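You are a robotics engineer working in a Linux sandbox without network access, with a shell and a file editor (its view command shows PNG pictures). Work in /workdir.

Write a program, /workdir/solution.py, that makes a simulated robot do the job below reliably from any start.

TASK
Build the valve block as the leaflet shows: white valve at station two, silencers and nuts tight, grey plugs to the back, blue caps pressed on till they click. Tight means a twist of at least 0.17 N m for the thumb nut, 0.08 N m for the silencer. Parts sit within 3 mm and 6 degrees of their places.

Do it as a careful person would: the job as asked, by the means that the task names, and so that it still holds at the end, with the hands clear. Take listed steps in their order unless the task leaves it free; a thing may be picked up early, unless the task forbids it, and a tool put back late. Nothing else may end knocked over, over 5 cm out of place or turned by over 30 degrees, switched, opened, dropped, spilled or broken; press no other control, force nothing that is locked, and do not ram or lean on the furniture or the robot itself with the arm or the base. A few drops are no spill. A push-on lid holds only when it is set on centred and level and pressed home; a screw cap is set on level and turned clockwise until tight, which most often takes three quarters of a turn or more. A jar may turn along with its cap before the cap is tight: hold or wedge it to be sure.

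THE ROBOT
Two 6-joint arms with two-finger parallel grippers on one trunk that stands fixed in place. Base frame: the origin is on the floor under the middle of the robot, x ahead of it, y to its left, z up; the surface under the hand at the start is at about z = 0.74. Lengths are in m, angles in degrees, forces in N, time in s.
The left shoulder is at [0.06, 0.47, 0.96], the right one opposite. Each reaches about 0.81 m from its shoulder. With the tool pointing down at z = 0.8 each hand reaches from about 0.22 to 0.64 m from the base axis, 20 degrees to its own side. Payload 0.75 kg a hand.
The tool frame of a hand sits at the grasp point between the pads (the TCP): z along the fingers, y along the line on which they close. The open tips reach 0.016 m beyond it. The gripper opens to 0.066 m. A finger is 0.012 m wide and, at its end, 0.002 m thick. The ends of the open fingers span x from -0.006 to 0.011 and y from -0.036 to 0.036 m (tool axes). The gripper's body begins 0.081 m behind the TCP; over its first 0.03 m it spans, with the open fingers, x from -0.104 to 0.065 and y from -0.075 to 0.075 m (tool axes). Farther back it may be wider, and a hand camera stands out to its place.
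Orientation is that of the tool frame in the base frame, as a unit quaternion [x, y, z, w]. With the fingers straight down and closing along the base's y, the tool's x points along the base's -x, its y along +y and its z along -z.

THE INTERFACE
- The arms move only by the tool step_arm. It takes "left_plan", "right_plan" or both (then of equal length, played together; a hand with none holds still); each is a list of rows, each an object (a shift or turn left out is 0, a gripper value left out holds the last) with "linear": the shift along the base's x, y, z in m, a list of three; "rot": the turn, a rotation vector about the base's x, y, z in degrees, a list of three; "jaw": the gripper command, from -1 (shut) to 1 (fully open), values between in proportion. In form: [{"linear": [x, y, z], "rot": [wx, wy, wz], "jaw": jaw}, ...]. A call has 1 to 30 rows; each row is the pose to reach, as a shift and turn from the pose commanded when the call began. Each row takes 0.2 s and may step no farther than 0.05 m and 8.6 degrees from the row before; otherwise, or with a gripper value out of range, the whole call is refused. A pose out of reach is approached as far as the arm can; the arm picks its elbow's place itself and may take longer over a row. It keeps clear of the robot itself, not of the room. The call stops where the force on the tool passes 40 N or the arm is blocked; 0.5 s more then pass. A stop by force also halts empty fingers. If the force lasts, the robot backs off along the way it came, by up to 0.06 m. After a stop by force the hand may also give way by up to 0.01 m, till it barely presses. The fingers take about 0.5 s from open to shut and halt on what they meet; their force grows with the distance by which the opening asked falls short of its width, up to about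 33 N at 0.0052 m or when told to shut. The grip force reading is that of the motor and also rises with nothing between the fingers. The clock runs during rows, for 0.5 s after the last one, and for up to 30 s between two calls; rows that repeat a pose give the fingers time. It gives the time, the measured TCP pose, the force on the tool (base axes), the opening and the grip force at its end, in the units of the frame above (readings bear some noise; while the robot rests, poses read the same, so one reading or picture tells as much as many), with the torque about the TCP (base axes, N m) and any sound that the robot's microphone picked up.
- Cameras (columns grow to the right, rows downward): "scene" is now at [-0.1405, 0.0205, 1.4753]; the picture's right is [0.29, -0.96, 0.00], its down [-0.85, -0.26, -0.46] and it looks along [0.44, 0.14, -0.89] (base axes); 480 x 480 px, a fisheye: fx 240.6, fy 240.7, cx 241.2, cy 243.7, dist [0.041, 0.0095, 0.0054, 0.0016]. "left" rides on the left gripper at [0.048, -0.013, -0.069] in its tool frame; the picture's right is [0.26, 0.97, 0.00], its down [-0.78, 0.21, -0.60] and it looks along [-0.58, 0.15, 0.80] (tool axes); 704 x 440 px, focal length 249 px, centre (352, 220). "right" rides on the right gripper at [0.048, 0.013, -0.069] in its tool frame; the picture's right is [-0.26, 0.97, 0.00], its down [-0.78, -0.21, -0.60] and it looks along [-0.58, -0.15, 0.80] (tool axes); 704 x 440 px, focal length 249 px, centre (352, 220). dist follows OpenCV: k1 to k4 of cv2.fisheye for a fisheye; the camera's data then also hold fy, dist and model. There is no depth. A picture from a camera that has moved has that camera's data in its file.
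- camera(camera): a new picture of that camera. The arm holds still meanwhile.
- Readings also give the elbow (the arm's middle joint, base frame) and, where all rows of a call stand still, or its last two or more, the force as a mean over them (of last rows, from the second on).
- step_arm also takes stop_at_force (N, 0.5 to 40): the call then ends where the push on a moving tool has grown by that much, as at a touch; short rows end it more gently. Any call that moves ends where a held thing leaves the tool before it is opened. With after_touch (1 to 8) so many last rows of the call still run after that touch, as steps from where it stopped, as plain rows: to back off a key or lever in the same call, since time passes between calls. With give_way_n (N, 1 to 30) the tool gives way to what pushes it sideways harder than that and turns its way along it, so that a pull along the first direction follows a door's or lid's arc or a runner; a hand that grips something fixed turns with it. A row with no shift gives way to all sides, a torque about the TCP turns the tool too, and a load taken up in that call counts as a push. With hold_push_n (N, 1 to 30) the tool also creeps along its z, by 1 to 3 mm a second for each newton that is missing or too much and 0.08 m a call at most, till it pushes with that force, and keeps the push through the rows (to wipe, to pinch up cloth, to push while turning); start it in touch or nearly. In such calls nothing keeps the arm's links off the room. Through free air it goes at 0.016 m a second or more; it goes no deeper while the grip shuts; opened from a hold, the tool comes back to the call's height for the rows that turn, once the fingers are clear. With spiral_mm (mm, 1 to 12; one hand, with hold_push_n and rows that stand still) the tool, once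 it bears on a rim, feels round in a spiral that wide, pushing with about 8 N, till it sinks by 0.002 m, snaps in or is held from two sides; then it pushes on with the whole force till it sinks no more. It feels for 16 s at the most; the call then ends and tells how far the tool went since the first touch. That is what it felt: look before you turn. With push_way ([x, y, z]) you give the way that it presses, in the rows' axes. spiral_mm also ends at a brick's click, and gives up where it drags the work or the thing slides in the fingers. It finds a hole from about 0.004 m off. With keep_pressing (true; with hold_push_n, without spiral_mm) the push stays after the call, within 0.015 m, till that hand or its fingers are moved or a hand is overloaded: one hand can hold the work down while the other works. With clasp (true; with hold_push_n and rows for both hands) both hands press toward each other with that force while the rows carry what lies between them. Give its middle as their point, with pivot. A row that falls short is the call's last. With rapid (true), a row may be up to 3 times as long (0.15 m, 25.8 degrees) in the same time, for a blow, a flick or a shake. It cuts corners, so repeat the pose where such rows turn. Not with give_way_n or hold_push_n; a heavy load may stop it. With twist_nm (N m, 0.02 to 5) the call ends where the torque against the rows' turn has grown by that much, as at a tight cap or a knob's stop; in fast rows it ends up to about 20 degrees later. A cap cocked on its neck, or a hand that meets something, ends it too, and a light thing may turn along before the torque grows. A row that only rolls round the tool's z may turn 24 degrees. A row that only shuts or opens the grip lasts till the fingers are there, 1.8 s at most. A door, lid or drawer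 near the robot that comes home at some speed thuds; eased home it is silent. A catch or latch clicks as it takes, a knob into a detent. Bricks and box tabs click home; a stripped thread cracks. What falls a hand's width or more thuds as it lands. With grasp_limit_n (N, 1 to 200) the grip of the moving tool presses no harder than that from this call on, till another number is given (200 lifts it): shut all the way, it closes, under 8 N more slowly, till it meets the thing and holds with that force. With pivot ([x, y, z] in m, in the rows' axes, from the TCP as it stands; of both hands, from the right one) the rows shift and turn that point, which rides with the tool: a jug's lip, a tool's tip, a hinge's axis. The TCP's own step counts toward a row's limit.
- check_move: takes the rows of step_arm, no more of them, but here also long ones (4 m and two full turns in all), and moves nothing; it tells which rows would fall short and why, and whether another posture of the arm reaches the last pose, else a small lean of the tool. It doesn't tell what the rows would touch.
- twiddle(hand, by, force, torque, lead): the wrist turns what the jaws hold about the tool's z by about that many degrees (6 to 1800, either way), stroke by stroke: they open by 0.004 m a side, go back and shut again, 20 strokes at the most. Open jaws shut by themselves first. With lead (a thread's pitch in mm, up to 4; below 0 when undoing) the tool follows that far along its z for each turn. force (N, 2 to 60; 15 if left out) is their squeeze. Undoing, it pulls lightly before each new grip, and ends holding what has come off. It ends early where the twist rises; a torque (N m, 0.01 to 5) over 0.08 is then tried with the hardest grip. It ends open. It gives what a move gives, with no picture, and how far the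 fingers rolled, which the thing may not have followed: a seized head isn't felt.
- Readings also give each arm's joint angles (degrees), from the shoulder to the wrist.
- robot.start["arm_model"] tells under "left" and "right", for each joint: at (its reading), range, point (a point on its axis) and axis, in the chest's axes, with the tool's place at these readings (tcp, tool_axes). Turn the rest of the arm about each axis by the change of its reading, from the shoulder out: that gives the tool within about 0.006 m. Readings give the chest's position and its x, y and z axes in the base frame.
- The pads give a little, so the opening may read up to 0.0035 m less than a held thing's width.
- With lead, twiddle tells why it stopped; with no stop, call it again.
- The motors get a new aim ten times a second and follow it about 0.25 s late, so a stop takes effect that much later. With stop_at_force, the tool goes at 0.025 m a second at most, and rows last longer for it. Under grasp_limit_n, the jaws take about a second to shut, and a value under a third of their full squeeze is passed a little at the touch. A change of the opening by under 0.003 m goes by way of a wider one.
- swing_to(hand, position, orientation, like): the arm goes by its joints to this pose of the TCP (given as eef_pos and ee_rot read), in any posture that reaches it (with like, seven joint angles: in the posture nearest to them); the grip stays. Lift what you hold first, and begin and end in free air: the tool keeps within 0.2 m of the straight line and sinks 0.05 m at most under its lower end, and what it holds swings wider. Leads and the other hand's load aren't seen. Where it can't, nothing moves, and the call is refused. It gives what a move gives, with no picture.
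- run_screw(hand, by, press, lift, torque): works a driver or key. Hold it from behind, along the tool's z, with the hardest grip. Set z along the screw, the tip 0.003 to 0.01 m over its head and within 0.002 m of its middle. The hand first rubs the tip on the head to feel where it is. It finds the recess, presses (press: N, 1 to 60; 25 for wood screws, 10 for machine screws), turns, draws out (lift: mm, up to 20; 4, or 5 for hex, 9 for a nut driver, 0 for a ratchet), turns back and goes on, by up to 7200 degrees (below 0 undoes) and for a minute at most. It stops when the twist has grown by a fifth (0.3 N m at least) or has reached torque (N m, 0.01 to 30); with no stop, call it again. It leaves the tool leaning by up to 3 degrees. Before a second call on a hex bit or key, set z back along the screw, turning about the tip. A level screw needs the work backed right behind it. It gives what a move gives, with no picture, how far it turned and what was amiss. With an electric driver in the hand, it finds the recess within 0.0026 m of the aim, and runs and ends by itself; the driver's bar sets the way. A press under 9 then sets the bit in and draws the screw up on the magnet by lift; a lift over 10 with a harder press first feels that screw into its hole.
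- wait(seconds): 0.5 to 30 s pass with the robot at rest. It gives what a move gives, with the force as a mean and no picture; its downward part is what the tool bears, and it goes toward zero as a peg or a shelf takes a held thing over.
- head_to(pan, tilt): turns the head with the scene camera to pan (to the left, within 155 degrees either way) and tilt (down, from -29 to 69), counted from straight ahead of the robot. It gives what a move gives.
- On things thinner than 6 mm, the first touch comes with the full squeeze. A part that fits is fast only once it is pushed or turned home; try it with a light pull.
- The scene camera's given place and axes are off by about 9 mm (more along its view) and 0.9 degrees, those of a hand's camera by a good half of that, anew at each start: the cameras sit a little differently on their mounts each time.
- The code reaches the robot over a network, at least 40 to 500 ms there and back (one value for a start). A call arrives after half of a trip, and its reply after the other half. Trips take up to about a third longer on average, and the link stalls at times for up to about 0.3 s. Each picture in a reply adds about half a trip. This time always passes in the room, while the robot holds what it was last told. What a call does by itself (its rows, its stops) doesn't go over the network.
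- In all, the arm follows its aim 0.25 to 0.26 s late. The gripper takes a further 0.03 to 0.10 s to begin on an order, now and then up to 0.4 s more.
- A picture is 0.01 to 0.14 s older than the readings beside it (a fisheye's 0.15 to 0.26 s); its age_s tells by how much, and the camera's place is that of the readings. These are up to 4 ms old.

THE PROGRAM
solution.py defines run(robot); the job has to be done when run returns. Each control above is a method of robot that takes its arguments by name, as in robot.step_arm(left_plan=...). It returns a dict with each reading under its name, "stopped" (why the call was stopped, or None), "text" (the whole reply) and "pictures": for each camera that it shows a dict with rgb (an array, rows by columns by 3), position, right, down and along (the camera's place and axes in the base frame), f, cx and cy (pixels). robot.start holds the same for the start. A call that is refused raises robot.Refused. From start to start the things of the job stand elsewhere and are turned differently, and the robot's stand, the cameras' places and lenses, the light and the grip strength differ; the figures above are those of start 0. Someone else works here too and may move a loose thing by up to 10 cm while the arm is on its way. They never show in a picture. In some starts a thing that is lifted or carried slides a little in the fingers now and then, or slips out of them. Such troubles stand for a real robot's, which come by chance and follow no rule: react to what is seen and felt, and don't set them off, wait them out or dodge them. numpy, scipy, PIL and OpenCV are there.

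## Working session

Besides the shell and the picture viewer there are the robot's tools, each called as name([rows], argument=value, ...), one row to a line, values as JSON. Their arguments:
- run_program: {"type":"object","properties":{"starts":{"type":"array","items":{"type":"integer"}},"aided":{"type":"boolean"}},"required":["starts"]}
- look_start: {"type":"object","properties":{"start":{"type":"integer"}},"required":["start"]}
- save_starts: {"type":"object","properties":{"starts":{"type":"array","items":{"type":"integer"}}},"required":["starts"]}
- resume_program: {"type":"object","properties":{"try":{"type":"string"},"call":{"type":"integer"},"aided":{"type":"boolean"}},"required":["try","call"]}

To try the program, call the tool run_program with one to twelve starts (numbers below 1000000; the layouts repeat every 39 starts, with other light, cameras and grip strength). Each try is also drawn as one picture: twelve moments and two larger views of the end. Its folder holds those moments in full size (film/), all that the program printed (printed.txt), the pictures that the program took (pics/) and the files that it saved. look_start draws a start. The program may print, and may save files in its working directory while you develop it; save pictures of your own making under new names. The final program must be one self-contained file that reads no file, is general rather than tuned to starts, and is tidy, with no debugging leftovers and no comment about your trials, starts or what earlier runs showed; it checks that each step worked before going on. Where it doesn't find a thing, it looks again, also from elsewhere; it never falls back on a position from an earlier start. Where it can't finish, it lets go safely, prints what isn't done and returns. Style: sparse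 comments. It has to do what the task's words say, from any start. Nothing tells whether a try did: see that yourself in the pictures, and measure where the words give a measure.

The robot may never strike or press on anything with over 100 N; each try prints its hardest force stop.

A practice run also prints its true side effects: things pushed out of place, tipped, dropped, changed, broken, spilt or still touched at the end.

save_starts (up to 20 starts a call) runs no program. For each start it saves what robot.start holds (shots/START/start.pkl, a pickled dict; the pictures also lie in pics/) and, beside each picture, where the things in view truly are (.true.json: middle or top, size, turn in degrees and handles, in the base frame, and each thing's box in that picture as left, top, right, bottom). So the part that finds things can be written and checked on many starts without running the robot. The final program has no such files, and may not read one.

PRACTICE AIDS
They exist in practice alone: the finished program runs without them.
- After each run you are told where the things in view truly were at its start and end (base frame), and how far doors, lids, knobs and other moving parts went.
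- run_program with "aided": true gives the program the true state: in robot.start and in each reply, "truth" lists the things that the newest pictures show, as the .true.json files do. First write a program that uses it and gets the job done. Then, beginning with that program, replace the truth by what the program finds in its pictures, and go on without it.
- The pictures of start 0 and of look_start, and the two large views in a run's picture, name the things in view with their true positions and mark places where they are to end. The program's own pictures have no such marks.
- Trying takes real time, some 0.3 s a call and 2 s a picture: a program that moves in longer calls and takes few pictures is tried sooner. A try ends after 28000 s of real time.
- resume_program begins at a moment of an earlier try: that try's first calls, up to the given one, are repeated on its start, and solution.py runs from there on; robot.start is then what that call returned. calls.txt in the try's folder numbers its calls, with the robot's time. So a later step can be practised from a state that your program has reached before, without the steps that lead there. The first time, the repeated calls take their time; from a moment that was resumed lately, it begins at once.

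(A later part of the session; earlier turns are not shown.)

run_program(starts=[200,203,207,210,213,216,220,223,226,229,232,236], aided=false)

```text
start 200: the program ran to its end; ended at 2284 s after 1274 calls; force stops 0; side effects: none; picture: runs/051_start200/film.png
truly, at the start (base frame, m): valve manifold middle [0.486, -0.035, 0.785], turned -89.0 degrees; seal plate middle [0.572, -0.37, 0.757], turned -59.0 degrees; clamp bar middle [0.512, -0.405, 0.76], turned -59.0 degrees; solenoid valve middle [0.529, 0.198, 0.772], turned 102.0 degrees; valve coil middle [0.398, 0.163, 0.754], turned 130.0 degrees; solenoid valve middle [0.589, 0.128, 0.772], turned -26.0 degrees; valve coil middle [0.57, 0.301, 0.754], turned -15.0 degrees; solenoid valve middle [0.649, 0.244, 0.772], turned -78.0 degrees; valve coil middle [0.427, 0.222, 0.754], turned -136.0 degrees; solenoid valve middle [0.495, 0.264, 0.772], turned 126.0 degrees; valve coil middle [0.414, 0.283, 0.754], turned -68.0 degrees; coil cap middle [0.341, 0.032, 0.746], turned 92.0 degrees; coil cap middle [0.292, -0.111, 0.746], turned -147.0 degrees; coil cap middle [0.4, -0.078, 0.746], turned -145.0 degrees; thumb nut middle [0.339, -0.099, 0.747], turned -115.0 degrees; silencer middle [0.364, -0.151, 0.759], turned -66.0 degrees
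truly, at the end (base frame, m): valve manifold middle [0.461, -0.036, 0.785], turned -90.0 degrees; seal plate middle [0.462, -0.036, 0.772], turned -90.0 degrees; clamp bar middle [0.445, -0.035, 0.813], turned 89.0 degrees; solenoid valve middle [0.461, -0.056, 0.806], turned -91.0 degrees; solenoid valve middle [0.461, -0.017, 0.806], turned -91.0 degrees; valve coil middle [0.478, -0.017, 0.818], turned -90.0 degrees; solenoid valve middle [0.461, -0.096, 0.806], turned -91.0 degrees; valve coil middle [0.479, -0.056, 0.818], turned -90.0 degrees; solenoid valve middle [0.462, 0.024, 0.806], turned -90.0 degrees; valve coil middle [0.479, -0.096, 0.818], turned -91.0 degrees; coil cap middle [0.473, -0.017, 0.838], turned 72.0 degrees; coil cap middle [0.473, -0.056, 0.838], turned -147.0 degrees; coil cap middle [0.473, -0.097, 0.838], turned -115.0 degrees; thumb nut middle [0.444, -0.134, 0.825], turned 83.0 degrees; silencer middle [0.468, -0.17, 0.782], turned 93.0 degrees; silencer holder middle [0.4, -0.325, 0.747], turned -90.0 degrees
Trouble: the valve wasn't lifted.
Trouble: the coil doesn't sit right in the fingers.
Trouble: the coil doesn't come down on the table.
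Trouble: the coil doesn't come down on the table.
Trouble: the coil doesn't come down on the table.
Trouble: the coil doesn't come down on the table.
Trouble: the coil doesn't come down on the table.
Trouble: the coil doesn't come down on the table.

start 203: the program ran to its end; ended at 1786 s after 1051 calls; force stops 0; side effects: none; picture: runs/051_start203/film.png
truly, at the start (base frame, m): valve manifold middle [0.412, -0.043, 0.785], turned -92.0 degrees; seal plate middle [0.529, -0.37, 0.757], turned -86.0 degrees; clamp bar middle [0.46, -0.375, 0.76], turned -86.0 degrees; solenoid valve middle [0.498, 0.251, 0.772], turned 105.0 degrees; valve coil middle [0.485, 0.175, 0.754], turned -140.0 degrees; solenoid valve middle [0.526, 0.091, 0.772], turned 73.0 degrees; valve coil middle [0.414, 0.352, 0.754], turned 113.0 degrees; solenoid valve middle [0.351, 0.255, 0.772], turned 174.0 degrees; valve coil middle [0.278, 0.354, 0.754], turned 50.0 degrees; solenoid valve middle [0.595, 0.364, 0.772], turned 6.0 degrees; valve coil middle [0.662, 0.242, 0.754], turned -177.0 degrees; coil cap middle [0.293, 0.127, 0.746], turned -172.0 degrees; coil cap middle [0.247, -0.035, 0.746], turned 103.0 degrees; coil cap middle [0.27, -0.072, 0.746], turned 100.0 degrees; coil cap middle [0.306, -0.042, 0.746], turned 92.0 degrees; thumb nut middle [0.299, -0.131, 0.747], turned -33.0 degrees
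truly, at the end (base frame, m): valve manifold middle [0.395, -0.042, 0.785], turned -92.0 degrees; seal plate middle [0.395, -0.042, 0.772], turned -92.0 degrees; clamp bar middle [0.379, -0.041, 0.813], turned -92.0 degrees; solenoid valve middle [0.394, -0.062, 0.806], turned -92.0 degrees; valve coil middle [0.412, -0.063, 0.818], turned -92.0 degrees; solenoid valve middle [0.396, -0.022, 0.806], turned -92.0 degrees; valve coil middle [0.413, -0.023, 0.818], turned -91.0 degrees; solenoid valve middle [0.397, 0.018, 0.806], turned -92.0 degrees; valve coil middle [0.415, 0.017, 0.818], turned -92.0 degrees; solenoid valve middle [0.393, -0.102, 0.806], turned -92.0 degrees; valve coil middle [0.41, -0.103, 0.818], turned -92.0 degrees; coil cap middle [0.405, -0.102, 0.838], turned -174.0 degrees; coil cap middle [0.406, -0.062, 0.838], turned 131.0 degrees; coil cap middle [0.408, -0.022, 0.838], turned 98.0 degrees; coil cap middle [0.409, 0.017, 0.838], turned 90.0 degrees; thumb nut middle [0.382, 0.056, 0.825], turned 113.0 degrees

start 207: the program ran to its end; ended at 1953 s after 1111 calls; force stops 0; side effects: none; picture: runs/051_start207/film.png
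truly, at the start (base frame, m): valve manifold middle [0.548, 0.04, 0.785], turned -73.0 degrees; seal plate middle [0.6, -0.259, 0.757], turned -97.0 degrees; clamp bar middle [0.531, -0.25, 0.76], turned -97.0 degrees; solenoid valve middle [0.486, 0.305, 0.772], turned 91.0 degrees; valve coil middle [0.595, 0.381, 0.754], turned -68.0 degrees; solenoid valve middle [0.579, 0.252, 0.772], turned -100.0 degrees; valve coil middle [0.408, 0.321, 0.754], turned 55.0 degrees; solenoid valve middle [0.456, 0.249, 0.772], turned 48.0 degrees; valve coil middle [0.285, 0.186, 0.754], turned -31.0 degrees; solenoid valve middle [0.519, 0.39, 0.772], turned -178.0 degrees; valve coil middle [0.291, 0.311, 0.754], turned 0.0 degrees; coil cap middle [0.374, 0.237, 0.746], turned 141.0 degrees; coil cap middle [0.332, 0.088, 0.746], turned -105.0 degrees; coil cap middle [0.403, 0.043, 0.746], turned 21.0 degrees; coil cap middle [0.327, -0.061, 0.746], turned -5.0 degrees; thumb nut middle [0.421, -0.095, 0.747], turned 102.0 degrees
truly, at the end (base frame, m): valve manifold middle [0.404, 0.038, 0.785], turned -89.0 degrees; seal plate middle [0.404, 0.038, 0.772], turned -89.0 degrees; clamp bar middle [0.388, 0.038, 0.813], turned -89.0 degrees; solenoid valve middle [0.405, -0.022, 0.806], turned -89.0 degrees; valve coil middle [0.421, 0.098, 0.818], turned -88.0 degrees; solenoid valve middle [0.403, 0.058, 0.806], turned -89.0 degrees; valve coil middle [0.421, 0.058, 0.818], turned -89.0 degrees; solenoid valve middle [0.404, 0.019, 0.806], turned -89.0 degrees; valve coil middle [0.423, -0.022, 0.818], turned -89.0 degrees; solenoid valve middle [0.403, 0.098, 0.806], turned -89.0 degrees; valve coil middle [0.422, 0.019, 0.818], turned -89.0 degrees; coil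 cap middle [0.415, 0.058, 0.838], turned 113.0 degrees; coil cap middle [0.417, -0.022, 0.838], turned -163.0 degrees; coil cap middle [0.415, 0.098, 0.838], turned -66.0 degrees; coil cap middle [0.416, 0.019, 0.838], turned -34.0 degrees; thumb nut middle [0.39, -0.06, 0.825], turned -127.0 degrees
Trouble: the cap isn't where it was.
Trouble: the coil doesn't sit right in the fingers.

start 210: the program ran to its end; ended at 1986 s after 1026 calls; force stops 0; side effects: none; picture: runs/051_start210/film.png
truly, at the start (base frame, m): valve manifold middle [0.483, 0.051, 0.785], turned -90.0 degrees; seal plate middle [0.569, -0.288, 0.757], turned -82.0 degrees; clamp bar middle [0.499, -0.297, 0.76], turned -82.0 degrees; solenoid valve middle [0.569, 0.305, 0.772], turned -13.0 degrees; valve coil middle [0.612, 0.079, 0.754], turned 42.0 degrees; solenoid valve middle [0.6, 0.223, 0.772], turned 105.0 degrees; valve coil middle [0.331, 0.114, 0.754], turned 157.0 degrees; solenoid valve middle [0.669, 0.379, 0.772], turned -60.0 degrees; valve coil middle [0.416, 0.239, 0.754], turned 98.0 degrees; solenoid valve middle [0.438, 0.39, 0.772], turned -127.0 degrees; valve coil middle [0.295, 0.294, 0.754], turned -55.0 degrees; coil cap middle [0.286, 0.186, 0.746], turned -152.0 degrees; coil cap middle [0.391, 0.119, 0.746], turned 6.0 degrees; coil cap middle [0.374, 0.018, 0.746], turned 1.0 degrees; coil cap middle [0.29, 0.034, 0.746], turned 11.0 degrees; thumb nut middle [0.324, -0.057, 0.747], turned 123.0 degrees
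truly, at the end (base frame, m): valve manifold middle [0.409, 0.041, 0.785], turned -91.0 degrees; seal plate middle [0.409, 0.042, 0.772], turned -91.0 degrees; clamp bar middle [0.393, 0.042, 0.813], turned -91.0 degrees; solenoid valve middle [0.409, 0.021, 0.806], turned -91.0 degrees; valve coil middle [0.426, -0.019, 0.818], turned -91.0 degrees; solenoid valve middle [0.409, 0.061, 0.806], turned -91.0 degrees; valve coil middle [0.427, 0.021, 0.818], turned -91.0 degrees; solenoid valve middle [0.408, -0.019, 0.806], turned -91.0 degrees; valve coil middle [0.427, 0.06, 0.818], turned -91.0 degrees; solenoid valve middle [0.41, 0.101, 0.806], turned -90.0 degrees; valve coil middle [0.428, 0.101, 0.818], turned -91.0 degrees; coil cap middle [0.42, -0.019, 0.838], turned -94.0 degrees; coil cap middle [0.421, 0.061, 0.838], turned 95.0 degrees; coil cap middle [0.422, 0.101, 0.838], turned 31.0 degrees; coil cap middle [0.421, 0.021, 0.838], turned 10.0 degrees; silencer middle [0.415, -0.093, 0.782], turned 111.0 degrees

start 213: the program ran to its end; ended at 1745 s after 1065 calls; force stops 0; side effects: none; picture: runs/051_start213/film.png
truly, at the start (base frame, m): valve manifold middle [0.553, 0.051, 0.785], turned -74.0 degrees; seal plate middle [0.604, -0.247, 0.757], turned -86.0 degrees; clamp bar middle [0.535, -0.252, 0.76], turned -86.0 degrees; solenoid valve middle [0.574, 0.286, 0.772], turned -55.0 degrees; valve coil middle [0.619, 0.346, 0.754], turned 51.0 degrees; solenoid valve middle [0.447, 0.249, 0.772], turned -88.0 degrees; valve coil middle [0.332, 0.312, 0.754], turned -26.0 degrees; solenoid valve middle [0.53, 0.432, 0.772], turned -91.0 degrees; valve coil middle [0.495, 0.319, 0.754], turned -35.0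 degrees; solenoid valve middle [0.685, 0.41, 0.772], turned 127.0 degrees; valve coil middle [0.283, 0.145, 0.754], turned 41.0 degrees; coil cap middle [0.409, 0.065, 0.746], turned -98.0 degrees; coil cap middle [0.387, 0.123, 0.746], turned 120.0 degrees; coil cap middle [0.379, -0.013, 0.746], turned 107.0 degrees; coil cap middle [0.36, 0.052, 0.746], turned -32.0 degrees; thumb nut middle [0.309, -0.069, 0.747], turned -5.0 degrees
truly, at the end (base frame, m): valve manifold middle [0.41, 0.048, 0.785], turned -91.0 degrees; seal plate middle [0.41, 0.048, 0.772], turned -91.0 degrees; clamp bar middle [0.394, 0.049, 0.813], turned -91.0 degrees; solenoid valve middle [0.409, 0.028, 0.806], turned -91.0 degrees; valve coil middle [0.427, -0.012, 0.818], turned -91.0 degrees; solenoid valve middle [0.41, 0.068, 0.806], turned -91.0 degrees; valve coil middle [0.428, 0.067, 0.818], turned -91.0 degrees; solenoid valve middle [0.411, 0.108, 0.806], turned -91.0 degrees; valve coil middle [0.429, 0.107, 0.818], turned -91.0 degrees; solenoid valve middle [0.409, -0.012, 0.806], turned -91.0 degrees; valve coil middle [0.427, 0.028, 0.818], turned -91.0 degrees; coil cap middle [0.422, 0.068, 0.838], turned -69.0 degrees; coil cap middle [0.421, 0.028, 0.838], turned 146.0 degrees; coil cap middle [0.421, -0.012, 0.838], turned 106.0 degrees; coil cap middle [0.423, 0.108, 0.838], turned -4.0 degrees; thumb nut middle [0.392, -0.05, 0.825], turned 125.0 degrees

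start 216: the program ran to its end; ended at 2205 s after 1305 calls; force stops 0; side effects: none; picture: runs/051_start216/film.png
truly, at the start (base frame, m): valve manifold middle [0.567, 0.047, 0.785], turned -90.0 degrees; seal plate middle [0.589, -0.254, 0.757], turned -95.0 degrees; clamp bar middle [0.519, -0.249, 0.76], turned -95.0 degrees; solenoid valve middle [0.715, 0.32, 0.772], turned 76.0 degrees; valve coil middle [0.721, 0.241, 0.754], turned -45.0 degrees; solenoid valve middle [0.571, 0.276, 0.772], turned -65.0 degrees; valve coil middle [0.53, 0.58, 0.754], turned -59.0 degrees; solenoid valve middle [0.533, 0.401, 0.772], turned 61.0 degrees; valve coil middle [0.389, 0.329, 0.754], turned -38.0 degrees; solenoid valve middle [0.707, 0.402, 0.772], turned -6.0 degrees; valve coil middle [0.476, 0.325, 0.754], turned -127.0 degrees; coil cap middle [0.371, 0.193, 0.746], turned -88.0 degrees; coil cap middle [0.426, 0.186, 0.746], turned 127.0 degrees; coil cap middle [0.343, 0.106, 0.746], turned 52.0 degrees; coil cap middle [0.427, 0.069, 0.746], turned 72.0 degrees; thumb nut middle [0.437, 0.02, 0.747], turned -104.0 degrees
truly, at the end (base frame, m): valve manifold middle [0.381, 0.092, 0.785], turned -88.0 degrees; seal plate middle [0.381, 0.091, 0.772], turned -89.0 degrees; clamp bar middle [0.364, 0.091, 0.813], turned -89.0 degrees; solenoid valve middle [0.383, 0.031, 0.806], turned -89.0 degrees; valve coil middle [0.401, 0.031, 0.818], turned -89.0 degrees; solenoid valve middle [0.381, 0.111, 0.806], turned -88.0 degrees; valve coil middle [0.397, 0.152, 0.818], turned -89.0 degrees; solenoid valve middle [0.379, 0.151, 0.806], turned -88.0 degrees; valve coil middle [0.399, 0.071, 0.818], turned -88.0 degrees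; solenoid valve middle [0.382, 0.071, 0.806], turned -88.0 degrees; valve coil middle [0.398, 0.111, 0.818], turned -89.0 degrees; coil cap middle [0.394, 0.072, 0.838], turned -115.0 degrees; coil cap middle [0.393, 0.112, 0.838], turned 97.0 degrees; coil cap middle [0.391, 0.152, 0.838], turned 84.0 degrees; coil cap middle [0.395, 0.032, 0.838], turned 73.0 degrees; thumb nut middle [0.362, 0.189, 0.825], turned 27.0 degrees

start 220: the program ran to its end; ended at 2285 s after 1291 calls; force stops 0; side effects: none; picture: runs/051_start220/film.png
truly, at the start (base frame, m): valve manifold middle [0.521, 0.067, 0.785], turned -81.0 degrees; seal plate middle [0.567, -0.245, 0.757], turned -71.0 degrees; clamp bar middle [0.501, -0.268, 0.76], turned -71.0 degrees; solenoid valve middle [0.708, 0.341, 0.772], turned 58.0 degrees; valve coil middle [0.306, 0.444, 0.754], turned 100.0 degrees; solenoid valve middle [0.623, 0.293, 0.772], turned 116.0 degrees; valve coil middle [0.584, 0.399, 0.754], turned -101.0 degrees; solenoid valve middle [0.523, 0.338, 0.772], turned 37.0 degrees; valve coil middle [0.311, 0.378, 0.754], turned 92.0 degrees; solenoid valve middle [0.516, 0.5, 0.772], turned 45.0 degrees; valve coil middle [0.416, 0.334, 0.754], turned 45.0 degrees; coil cap middle [0.394, 0.256, 0.746], turned -69.0 degrees; coil cap middle [0.363, 0.137, 0.746], turned -166.0 degrees; coil cap middle [0.375, 0.182, 0.746], turned -13.0 degrees; thumb nut middle [0.419, -0.037, 0.747], turned 175.0 degrees; silencer middle [0.303, -0.075, 0.766], turned 70.0 degrees
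truly, at the end (base frame, m): valve manifold middle [0.413, 0.062, 0.785], turned -87.0 degrees; seal plate middle [0.413, 0.061, 0.772], turned -87.0 degrees; clamp bar middle [0.397, 0.061, 0.813], turned -87.0 degrees; solenoid valve middle [0.416, 0.002, 0.806], turned -87.0 degrees; valve coil middle [0.432, 0.042, 0.818], turned -88.0 degrees; solenoid valve middle [0.413, 0.081, 0.806], turned -87.0 degrees; valve coil middle [0.428, 0.123, 0.818], turned -87.0 degrees; solenoid valve middle [0.41, 0.122, 0.806], turned -87.0 degrees; valve coil middle [0.43, 0.082, 0.818], turned -88.0 degrees; solenoid valve middle [0.415, 0.042, 0.806], turned -87.0 degrees; valve coil middle [0.434, 0.003, 0.818], turned -87.0 degrees; coil cap middle [0.425, 0.082, 0.838], turned -111.0 degrees; coil cap middle [0.428, 0.003, 0.838], turned -36.0 degrees; coil cap middle [0.427, 0.042, 0.838], turned -163.0 degrees; coil cap middle [0.422, 0.122, 0.838], turned -9.0 degrees; thumb nut middle [0.402, -0.037, 0.825], turned -60.0 degrees
Trouble: the silencer doesn't sit right in the fingers.

start 223: the program ran to its end; ended at 2019 s after 1188 calls; force stops 0; side effects: none; picture: runs/051_start223/film.png
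truly, at the start (base frame, m): valve manifold middle [0.48, 0.032, 0.785], turned -89.0 degrees; seal plate middle [0.567, -0.306, 0.757], turned -107.0 degrees; clamp bar middle [0.5, -0.285, 0.76], turned -107.0 degrees; solenoid valve middle [0.395, 0.315, 0.772], turned -168.0 degrees; valve coil middle [0.569, 0.028, 0.754], turned -1.0 degrees; solenoid valve middle [0.567, 0.219, 0.772], turned -94.0 degrees; valve coil middle [0.537, 0.271, 0.754], turned 8.0 degrees; solenoid valve middle [0.651, 0.342, 0.772], turned -114.0 degrees; valve coil middle [0.454, 0.253, 0.754], turned 90.0 degrees; solenoid valve middle [0.605, 0.516, 0.772], turned 102.0 degrees; valve coil middle [0.562, 0.368, 0.754], turned -22.0 degrees; coil cap middle [0.374, 0.167, 0.746], turned -91.0 degrees; coil cap middle [0.311, 0.058, 0.746], turned 89.0 degrees; coil cap middle [0.376, 0.04, 0.746], turned -96.0 degrees; coil cap middle [0.376, 0.093, 0.746], turned 21.0 degrees; thumb nut middle [0.278, 0.006, 0.747], turned -155.0 degrees
truly, at the end (base frame, m): valve manifold middle [0.412, 0.036, 0.785], turned -90.0 degrees; seal plate middle [0.412, 0.036, 0.772], turned -90.0 degrees; clamp bar middle [0.397, 0.035, 0.813], turned 90.0 degrees; solenoid valve middle [0.413, 0.095, 0.806], turned -90.0 degrees; valve coil middle [0.429, -0.025, 0.818], turned -92.0 degrees; solenoid valve middle [0.413, 0.055, 0.806], turned -90.0 degrees; valve coil middle [0.43, 0.015, 0.818], turned -90.0 degrees; solenoid valve middle [0.412, 0.015, 0.806], turned -90.0 degrees; valve coil middle [0.43, 0.056, 0.818], turned -90.0 degrees; solenoid valve middle [0.412, -0.024, 0.806], turned -90.0 degrees; valve coil middle [0.43, 0.095, 0.818], turned -91.0 degrees; coil cap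 middle [0.425, 0.055, 0.838], turned -89.0 degrees; coil cap middle [0.425, 0.095, 0.838], turned 90.0 degrees; coil cap middle [0.424, -0.025, 0.838], turned -153.0 degrees; coil cap middle [0.424, 0.015, 0.838], turned 21.0 degrees; thumb nut middle [0.397, 0.134, 0.825], turned -7.0 degrees
Trouble: the arm was stopped on its way.
Trouble: the arm was stopped on its way.

start 226: the program ran to its end; ended at 1714 s after 944 calls; force stops 0; side effects: none; picture: runs/051_start226/film.png
truly, at the start (base frame, m): valve manifold middle [0.41, -0.016, 0.785], turned -96.0 degrees; seal plate middle [0.492, -0.345, 0.757], turned -90.0 degrees; clamp bar middle [0.422, -0.345, 0.76], turned -90.0 degrees; solenoid valve middle [0.64, 0.174, 0.772], turned 69.0 degrees; valve coil middle [0.518, -0.039, 0.754], turned 135.0 degrees; solenoid valve middle [0.484, 0.206, 0.772], turned -159.0 degrees; valve coil middle [0.565, 0.203, 0.754], turned 15.0 degrees; solenoid valve middle [0.472, 0.322, 0.772], turned 137.0 degrees; valve coil middle [0.521, 0.121, 0.754], turned -177.0 degrees; solenoid valve middle [0.388, 0.264, 0.772], turned 10.0 degrees; valve coil middle [0.332, 0.255, 0.754], turned -84.0 degrees; coil cap middle [0.241, 0.069, 0.746], turned -45.0 degrees; coil cap middle [0.318, 0.054, 0.746], turned 79.0 degrees; coil cap middle [0.275, 0.001, 0.746], turned 150.0 degrees; coil cap middle [0.279, -0.05, 0.746], turned 90.0 degrees; thumb nut middle [0.337, -0.211, 0.747], turned -72.0 degrees
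truly, at the end (base frame, m): valve manifold middle [0.386, -0.013, 0.785], turned -93.0 degrees; seal plate middle [0.386, -0.012, 0.772], turned -93.0 degrees; clamp bar middle [0.37, -0.011, 0.813], turned -93.0 degrees; solenoid valve middle [0.382, -0.073, 0.806], turned -93.0 degrees; valve coil middle [0.4, -0.074, 0.818], turned -93.0 degrees; solenoid valve middle [0.387, 0.007, 0.806], turned -93.0 degrees; valve coil middle [0.403, -0.033, 0.818], turned -93.0 degrees; solenoid valve middle [0.385, -0.032, 0.806], turned -93.0 degrees; valve coil middle [0.405, 0.006, 0.818], turned -93.0 degrees; solenoid valve middle [0.39, 0.047, 0.806], turned -93.0 degrees; valve coil middle [0.407, 0.046, 0.818], turned -93.0 degrees; coil cap middle [0.397, -0.033, 0.838], turned 10.0 degrees; coil cap middle [0.394, -0.074, 0.838], turned 136.0 degrees; coil cap middle [0.402, 0.046, 0.838], turned 176.0 degrees; coil cap middle [0.399, 0.006, 0.838], turned 87.0 degrees; thumb nut middle [0.365, -0.11, 0.825], turned 88.0 degrees

start 229: the program ran to its end; ended at 2479 s after 1399 calls; force stops 0; side effects: none; picture: runs/051_start229/film.png
truly, at the start (base frame, m): valve manifold middle [0.566, -0.089, 0.785], turned -94.0 degrees; seal plate middle [0.596, -0.373, 0.757], turned -78.0 degrees; clamp bar middle [0.528, -0.388, 0.76], turned -78.0 degrees; solenoid valve middle [0.516, 0.134, 0.772], turned 86.0 degrees; valve coil middle [0.352, 0.398, 0.754], turned -152.0 degrees; solenoid valve middle [0.624, 0.144, 0.772], turned -130.0 degrees; valve coil middle [0.52, 0.177, 0.754], turned -96.0 degrees; solenoid valve middle [0.498, 0.241, 0.772], turned -69.0 degrees; valve coil middle [0.696, 0.26, 0.754], turned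 131.0 degrees; solenoid valve middle [0.571, 0.286, 0.772], turned 1.0 degrees; valve coil middle [0.314, 0.083, 0.754], turned -67.0 degrees; coil cap middle [0.453, -0.024, 0.746], turned 84.0 degrees; coil cap middle [0.443, 0.035, 0.746], turned -84.0 degrees; coil cap middle [0.379, -0.12, 0.746], turned 11.0 degrees; coil cap middle [0.337, -0.012, 0.746], turned 155.0 degrees; thumb nut middle [0.455, -0.238, 0.747], turned 92.0 degrees
truly, at the end (base frame, m): valve manifold middle [0.439, -0.062, 0.785], turned -93.0 degrees; seal plate middle [0.439, -0.062, 0.772], turned 87.0 degrees; clamp bar middle [0.424, -0.061, 0.813], turned 87.0 degrees; solenoid valve middle [0.436, -0.122, 0.806], turned -93.0 degrees; valve coil middle [0.456, -0.083, 0.818], turned -93.0 degrees; solenoid valve middle [0.44, -0.042, 0.806], turned -93.0 degrees; valve coil middle [0.458, -0.043, 0.818], turned -93.0 degrees; solenoid valve middle [0.442, -0.002, 0.806], turned -93.0 degrees; valve coil middle [0.454, -0.123, 0.818], turned -92.0 degrees; solenoid valve middle [0.438, -0.082, 0.806], turned -93.0 degrees; valve coil middle [0.46, -0.003, 0.818], turned -90.0 degrees; coil cap middle [0.454, -0.003, 0.838], turned 80.0 degrees; coil cap middle [0.452, -0.043, 0.838], turned -88.0 degrees; coil cap middle [0.448, -0.123, 0.838], turned -22.0 degrees; coil cap middle [0.45, -0.083, 0.838], turned 152.0 degrees; thumb nut middle [0.428, 0.036, 0.825], turned -100.0 degrees

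start 232: the program ran to its end; ended at 2206 s after 1284 calls; force stops 0; side effects: none; picture: runs/051_start232/film.png
truly, at the start (base frame, m): valve manifold middle [0.557, -0.098, 0.785], turned -105.0 degrees; seal plate middle [0.602, -0.411, 0.757], turned -79.0 degrees; clamp bar middle [0.533, -0.424, 0.76], turned -79.0 degrees; solenoid valve middle [0.502, 0.219, 0.772], turned 43.0 degrees; valve coil middle [0.618, 0.193, 0.754], turned -87.0 degrees; solenoid valve middle [0.547, 0.144, 0.772], turned -96.0 degrees; valve coil middle [0.417, -0.135, 0.754], turned 4.0 degrees; solenoid valve middle [0.526, 0.284, 0.772], turned 104.0 degrees; valve coil middle [0.444, 0.295, 0.754], turned 90.0 degrees; solenoid valve middle [0.503, 0.408, 0.772], turned 63.0 degrees; valve coil middle [0.5, 0.099, 0.754], turned -90.0 degrees; coil cap middle [0.345, 0.081, 0.746], turned 167.0 degrees; coil cap middle [0.398, 0.007, 0.746], turned -144.0 degrees; coil cap middle [0.436, 0.001, 0.746], turned 85.0 degrees; coil cap middle [0.331, -0.105, 0.746], turned 167.0 degrees; thumb nut middle [0.38, -0.237, 0.747], turned 54.0 degrees
truly, at the end (base frame, m): valve manifold middle [0.416, -0.057, 0.785], turned -85.0 degrees; seal plate middle [0.417, -0.057, 0.772], turned 95.0 degrees; clamp bar middle [0.4, -0.059, 0.813], turned 95.0 degrees; solenoid valve middle [0.412, 0.003, 0.806], turned -85.0 degrees; valve coil middle [0.439, -0.115, 0.818], turned -85.0 degrees; solenoid valve middle [0.415, -0.037, 0.806], turned -85.0 degrees; valve coil middle [0.432, -0.036, 0.818], turned -85.0 degrees; solenoid valve middle [0.422, -0.117, 0.806], turned -85.0 degrees; valve coil middle [0.435, -0.075, 0.818], turned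 -85.0 degrees; solenoid valve middle [0.418, -0.077, 0.806], turned -85.0 degrees; valve coil middle [0.429, 0.004, 0.818], turned -86.0 degrees; coil cap middle [0.433, -0.116, 0.838], turned 113.0 degrees; coil cap middle [0.43, -0.076, 0.838], turned -169.0 degrees; coil cap middle [0.424, 0.004, 0.838], turned 90.0 degrees; coil cap middle [0.427, -0.036, 0.838], turned 172.0 degrees; thumb nut middle [0.392, 0.039, 0.825], turned 142.0 degrees

start 236: the program ran to its end; ended at 1698 s after 1038 calls; force stops 0; side effects: none; picture: runs/051_start236/film.png
truly, at the start (base frame, m): valve manifold middle [0.429, -0.034, 0.785], turned -94.0 degrees; seal plate middle [0.508, -0.366, 0.757], turned -65.0 degrees; clamp bar middle [0.444, -0.396, 0.76], turned -65.0 degrees; solenoid valve middle [0.574, 0.247, 0.772], turned 159.0 degrees; valve coil middle [0.299, 0.239, 0.754], turned -27.0 degrees; solenoid valve middle [0.444, 0.181, 0.772], turned 145.0 degrees; valve coil middle [0.551, -0.118, 0.754], turned 127.0 degrees; solenoid valve middle [0.369, 0.27, 0.772], turned -39.0 degrees; valve coil middle [0.556, 0.007, 0.754], turned -80.0 degrees; solenoid valve middle [0.581, 0.384, 0.772], turned 140.0 degrees; valve coil middle [0.369, 0.389, 0.754], turned 106.0 degrees; coil cap middle [0.281, 0.053, 0.746], turned 125.0 degrees; coil cap middle [0.338, 0.107, 0.746], turned -123.0 degrees; coil cap middle [0.327, 0.002, 0.746], turned -135.0 degrees; thumb nut middle [0.32, -0.14, 0.747], turned 53.0 degrees; silencer middle [0.333, -0.293, 0.766], turned 72.0 degrees
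truly, at the end (base frame, m): valve manifold middle [0.401, -0.033, 0.785], turned -96.0 degrees; seal plate middle [0.401, -0.033, 0.772], turned -96.0 degrees; clamp bar middle [0.386, -0.031, 0.813], turned 84.0 degrees; solenoid valve middle [0.4, -0.053, 0.806], turned -96.0 degrees; valve coil middle [0.421, -0.015, 0.818], turned -96.0 degrees; solenoid valve middle [0.403, -0.013, 0.806], turned -96.0 degrees; valve coil middle [0.418, -0.054, 0.818], turned -96.0 degrees; solenoid valve middle [0.408, 0.026, 0.806], turned -96.0 degrees; valve coil middle [0.414, -0.094, 0.818], turned -96.0 degrees; solenoid valve middle [0.396, -0.092, 0.806], turned -96.0 degrees; valve coil middle [0.425, 0.024, 0.818], turned -96.0 degrees; coil cap middle [0.42, 0.025, 0.838], turned 120.0 degrees; coil cap middle [0.408, -0.094, 0.838], turned -8.0 degrees; coil cap middle [0.412, -0.054, 0.838], turned 151.0 degrees; coil cap middle [0.415, -0.015, 0.838], turned -111.0 degrees; thumb nut middle [0.376, -0.129, 0.825], turned -137.0 degrees
```

```bash
cd /workdir; cmp solution.py final_v1.py && echo same; ls runs | tail -15; for d in runs/051_*; do echo "== $d"; cat $d/printed.txt | head -30; done
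```

```text
same
050_start148
050_start152
050_start80
051_start200
051_start203
051_start207
051_start210
051_start213
051_start216
051_start220
051_start223
051_start226
051_start229
051_start232
051_start236
== runs/051_start200
Trouble: the valve wasn't lifted.
Trouble: the coil doesn't sit right in the fingers.
Trouble: the coil doesn't come down on the table.
Trouble: the coil doesn't come down on the table.
Trouble: the coil doesn't come down on the table.
Trouble: the coil doesn't come down on the table.
Trouble: the coil doesn't come down on the table.
Trouble: the coil doesn't come down on the table.
== runs/051_start203
== runs/051_start207
Trouble: the cap isn't where it was.
Trouble: the coil doesn't sit right in the fingers.
== runs/051_start210
== runs/051_start213
== runs/051_start216
== runs/051_start220
Trouble: the silencer doesn't sit right in the fingers.
== runs/051_start223
Trouble: the arm was stopped on its way.
Trouble: the arm was stopped on its way.
== runs/051_start226
== runs/051_start229
== runs/051_start232
== runs/051_start236
```

View /workdir/runs/051_start200/film.png

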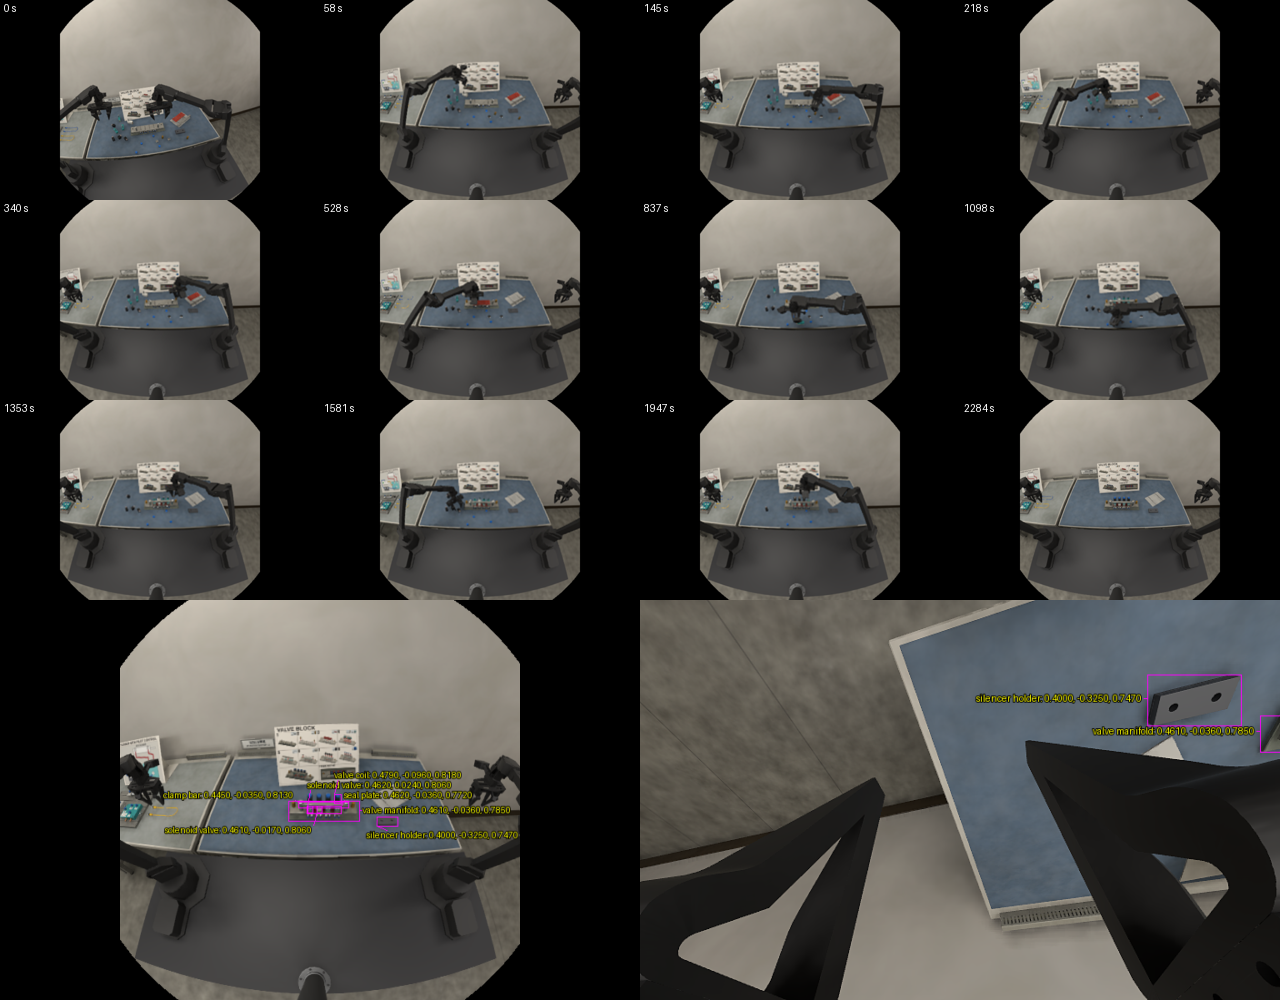

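```bash
cd /workdir; ls runs/051_start200; ls runs/051_start200/film; ls runs/051_start200/pics | tail -12; ls runs/051_start200/pics | wc -l; tail -5 runs/051_start200/calls.txt | cut -c1-250; wc -l src/*.py
```

```text
calls.txt
film
film.png
pics
printed.txt
solution.py
00_0s.png
01_58s.png
02_145s.png
03_218s.png
04_340s.png
05_528s.png
06_837s.png
07_1098s.png
08_1353s.png
09_1581s.png
10_1947s.png
11_2284s.png
977_left.json
977_left.png
983_left.json
983_left.png
987_left.json
987_left.png
989_left.json
989_left.png
992_left.json
992_left.png
999_left.json
999_left.png
412
1270 2273.4 s camera
1271 2275.3 s step_arm
1272 2282.1 s step_arm
1273 2283.4 s step_arm
1274 2284.2 s step_arm
   114 src/a_geom.py
   140 src/b_shape.py
    44 src/c_kin.py
   157 src/d_parts.py
   209 src/e_vision.py
   238 src/f_find.py
   280 src/g_arm.py
   125 src/h_plan.py
   278 src/i_bench.py
   497 src/j_job.py
    10 src/k_run.py
  2092 total
```

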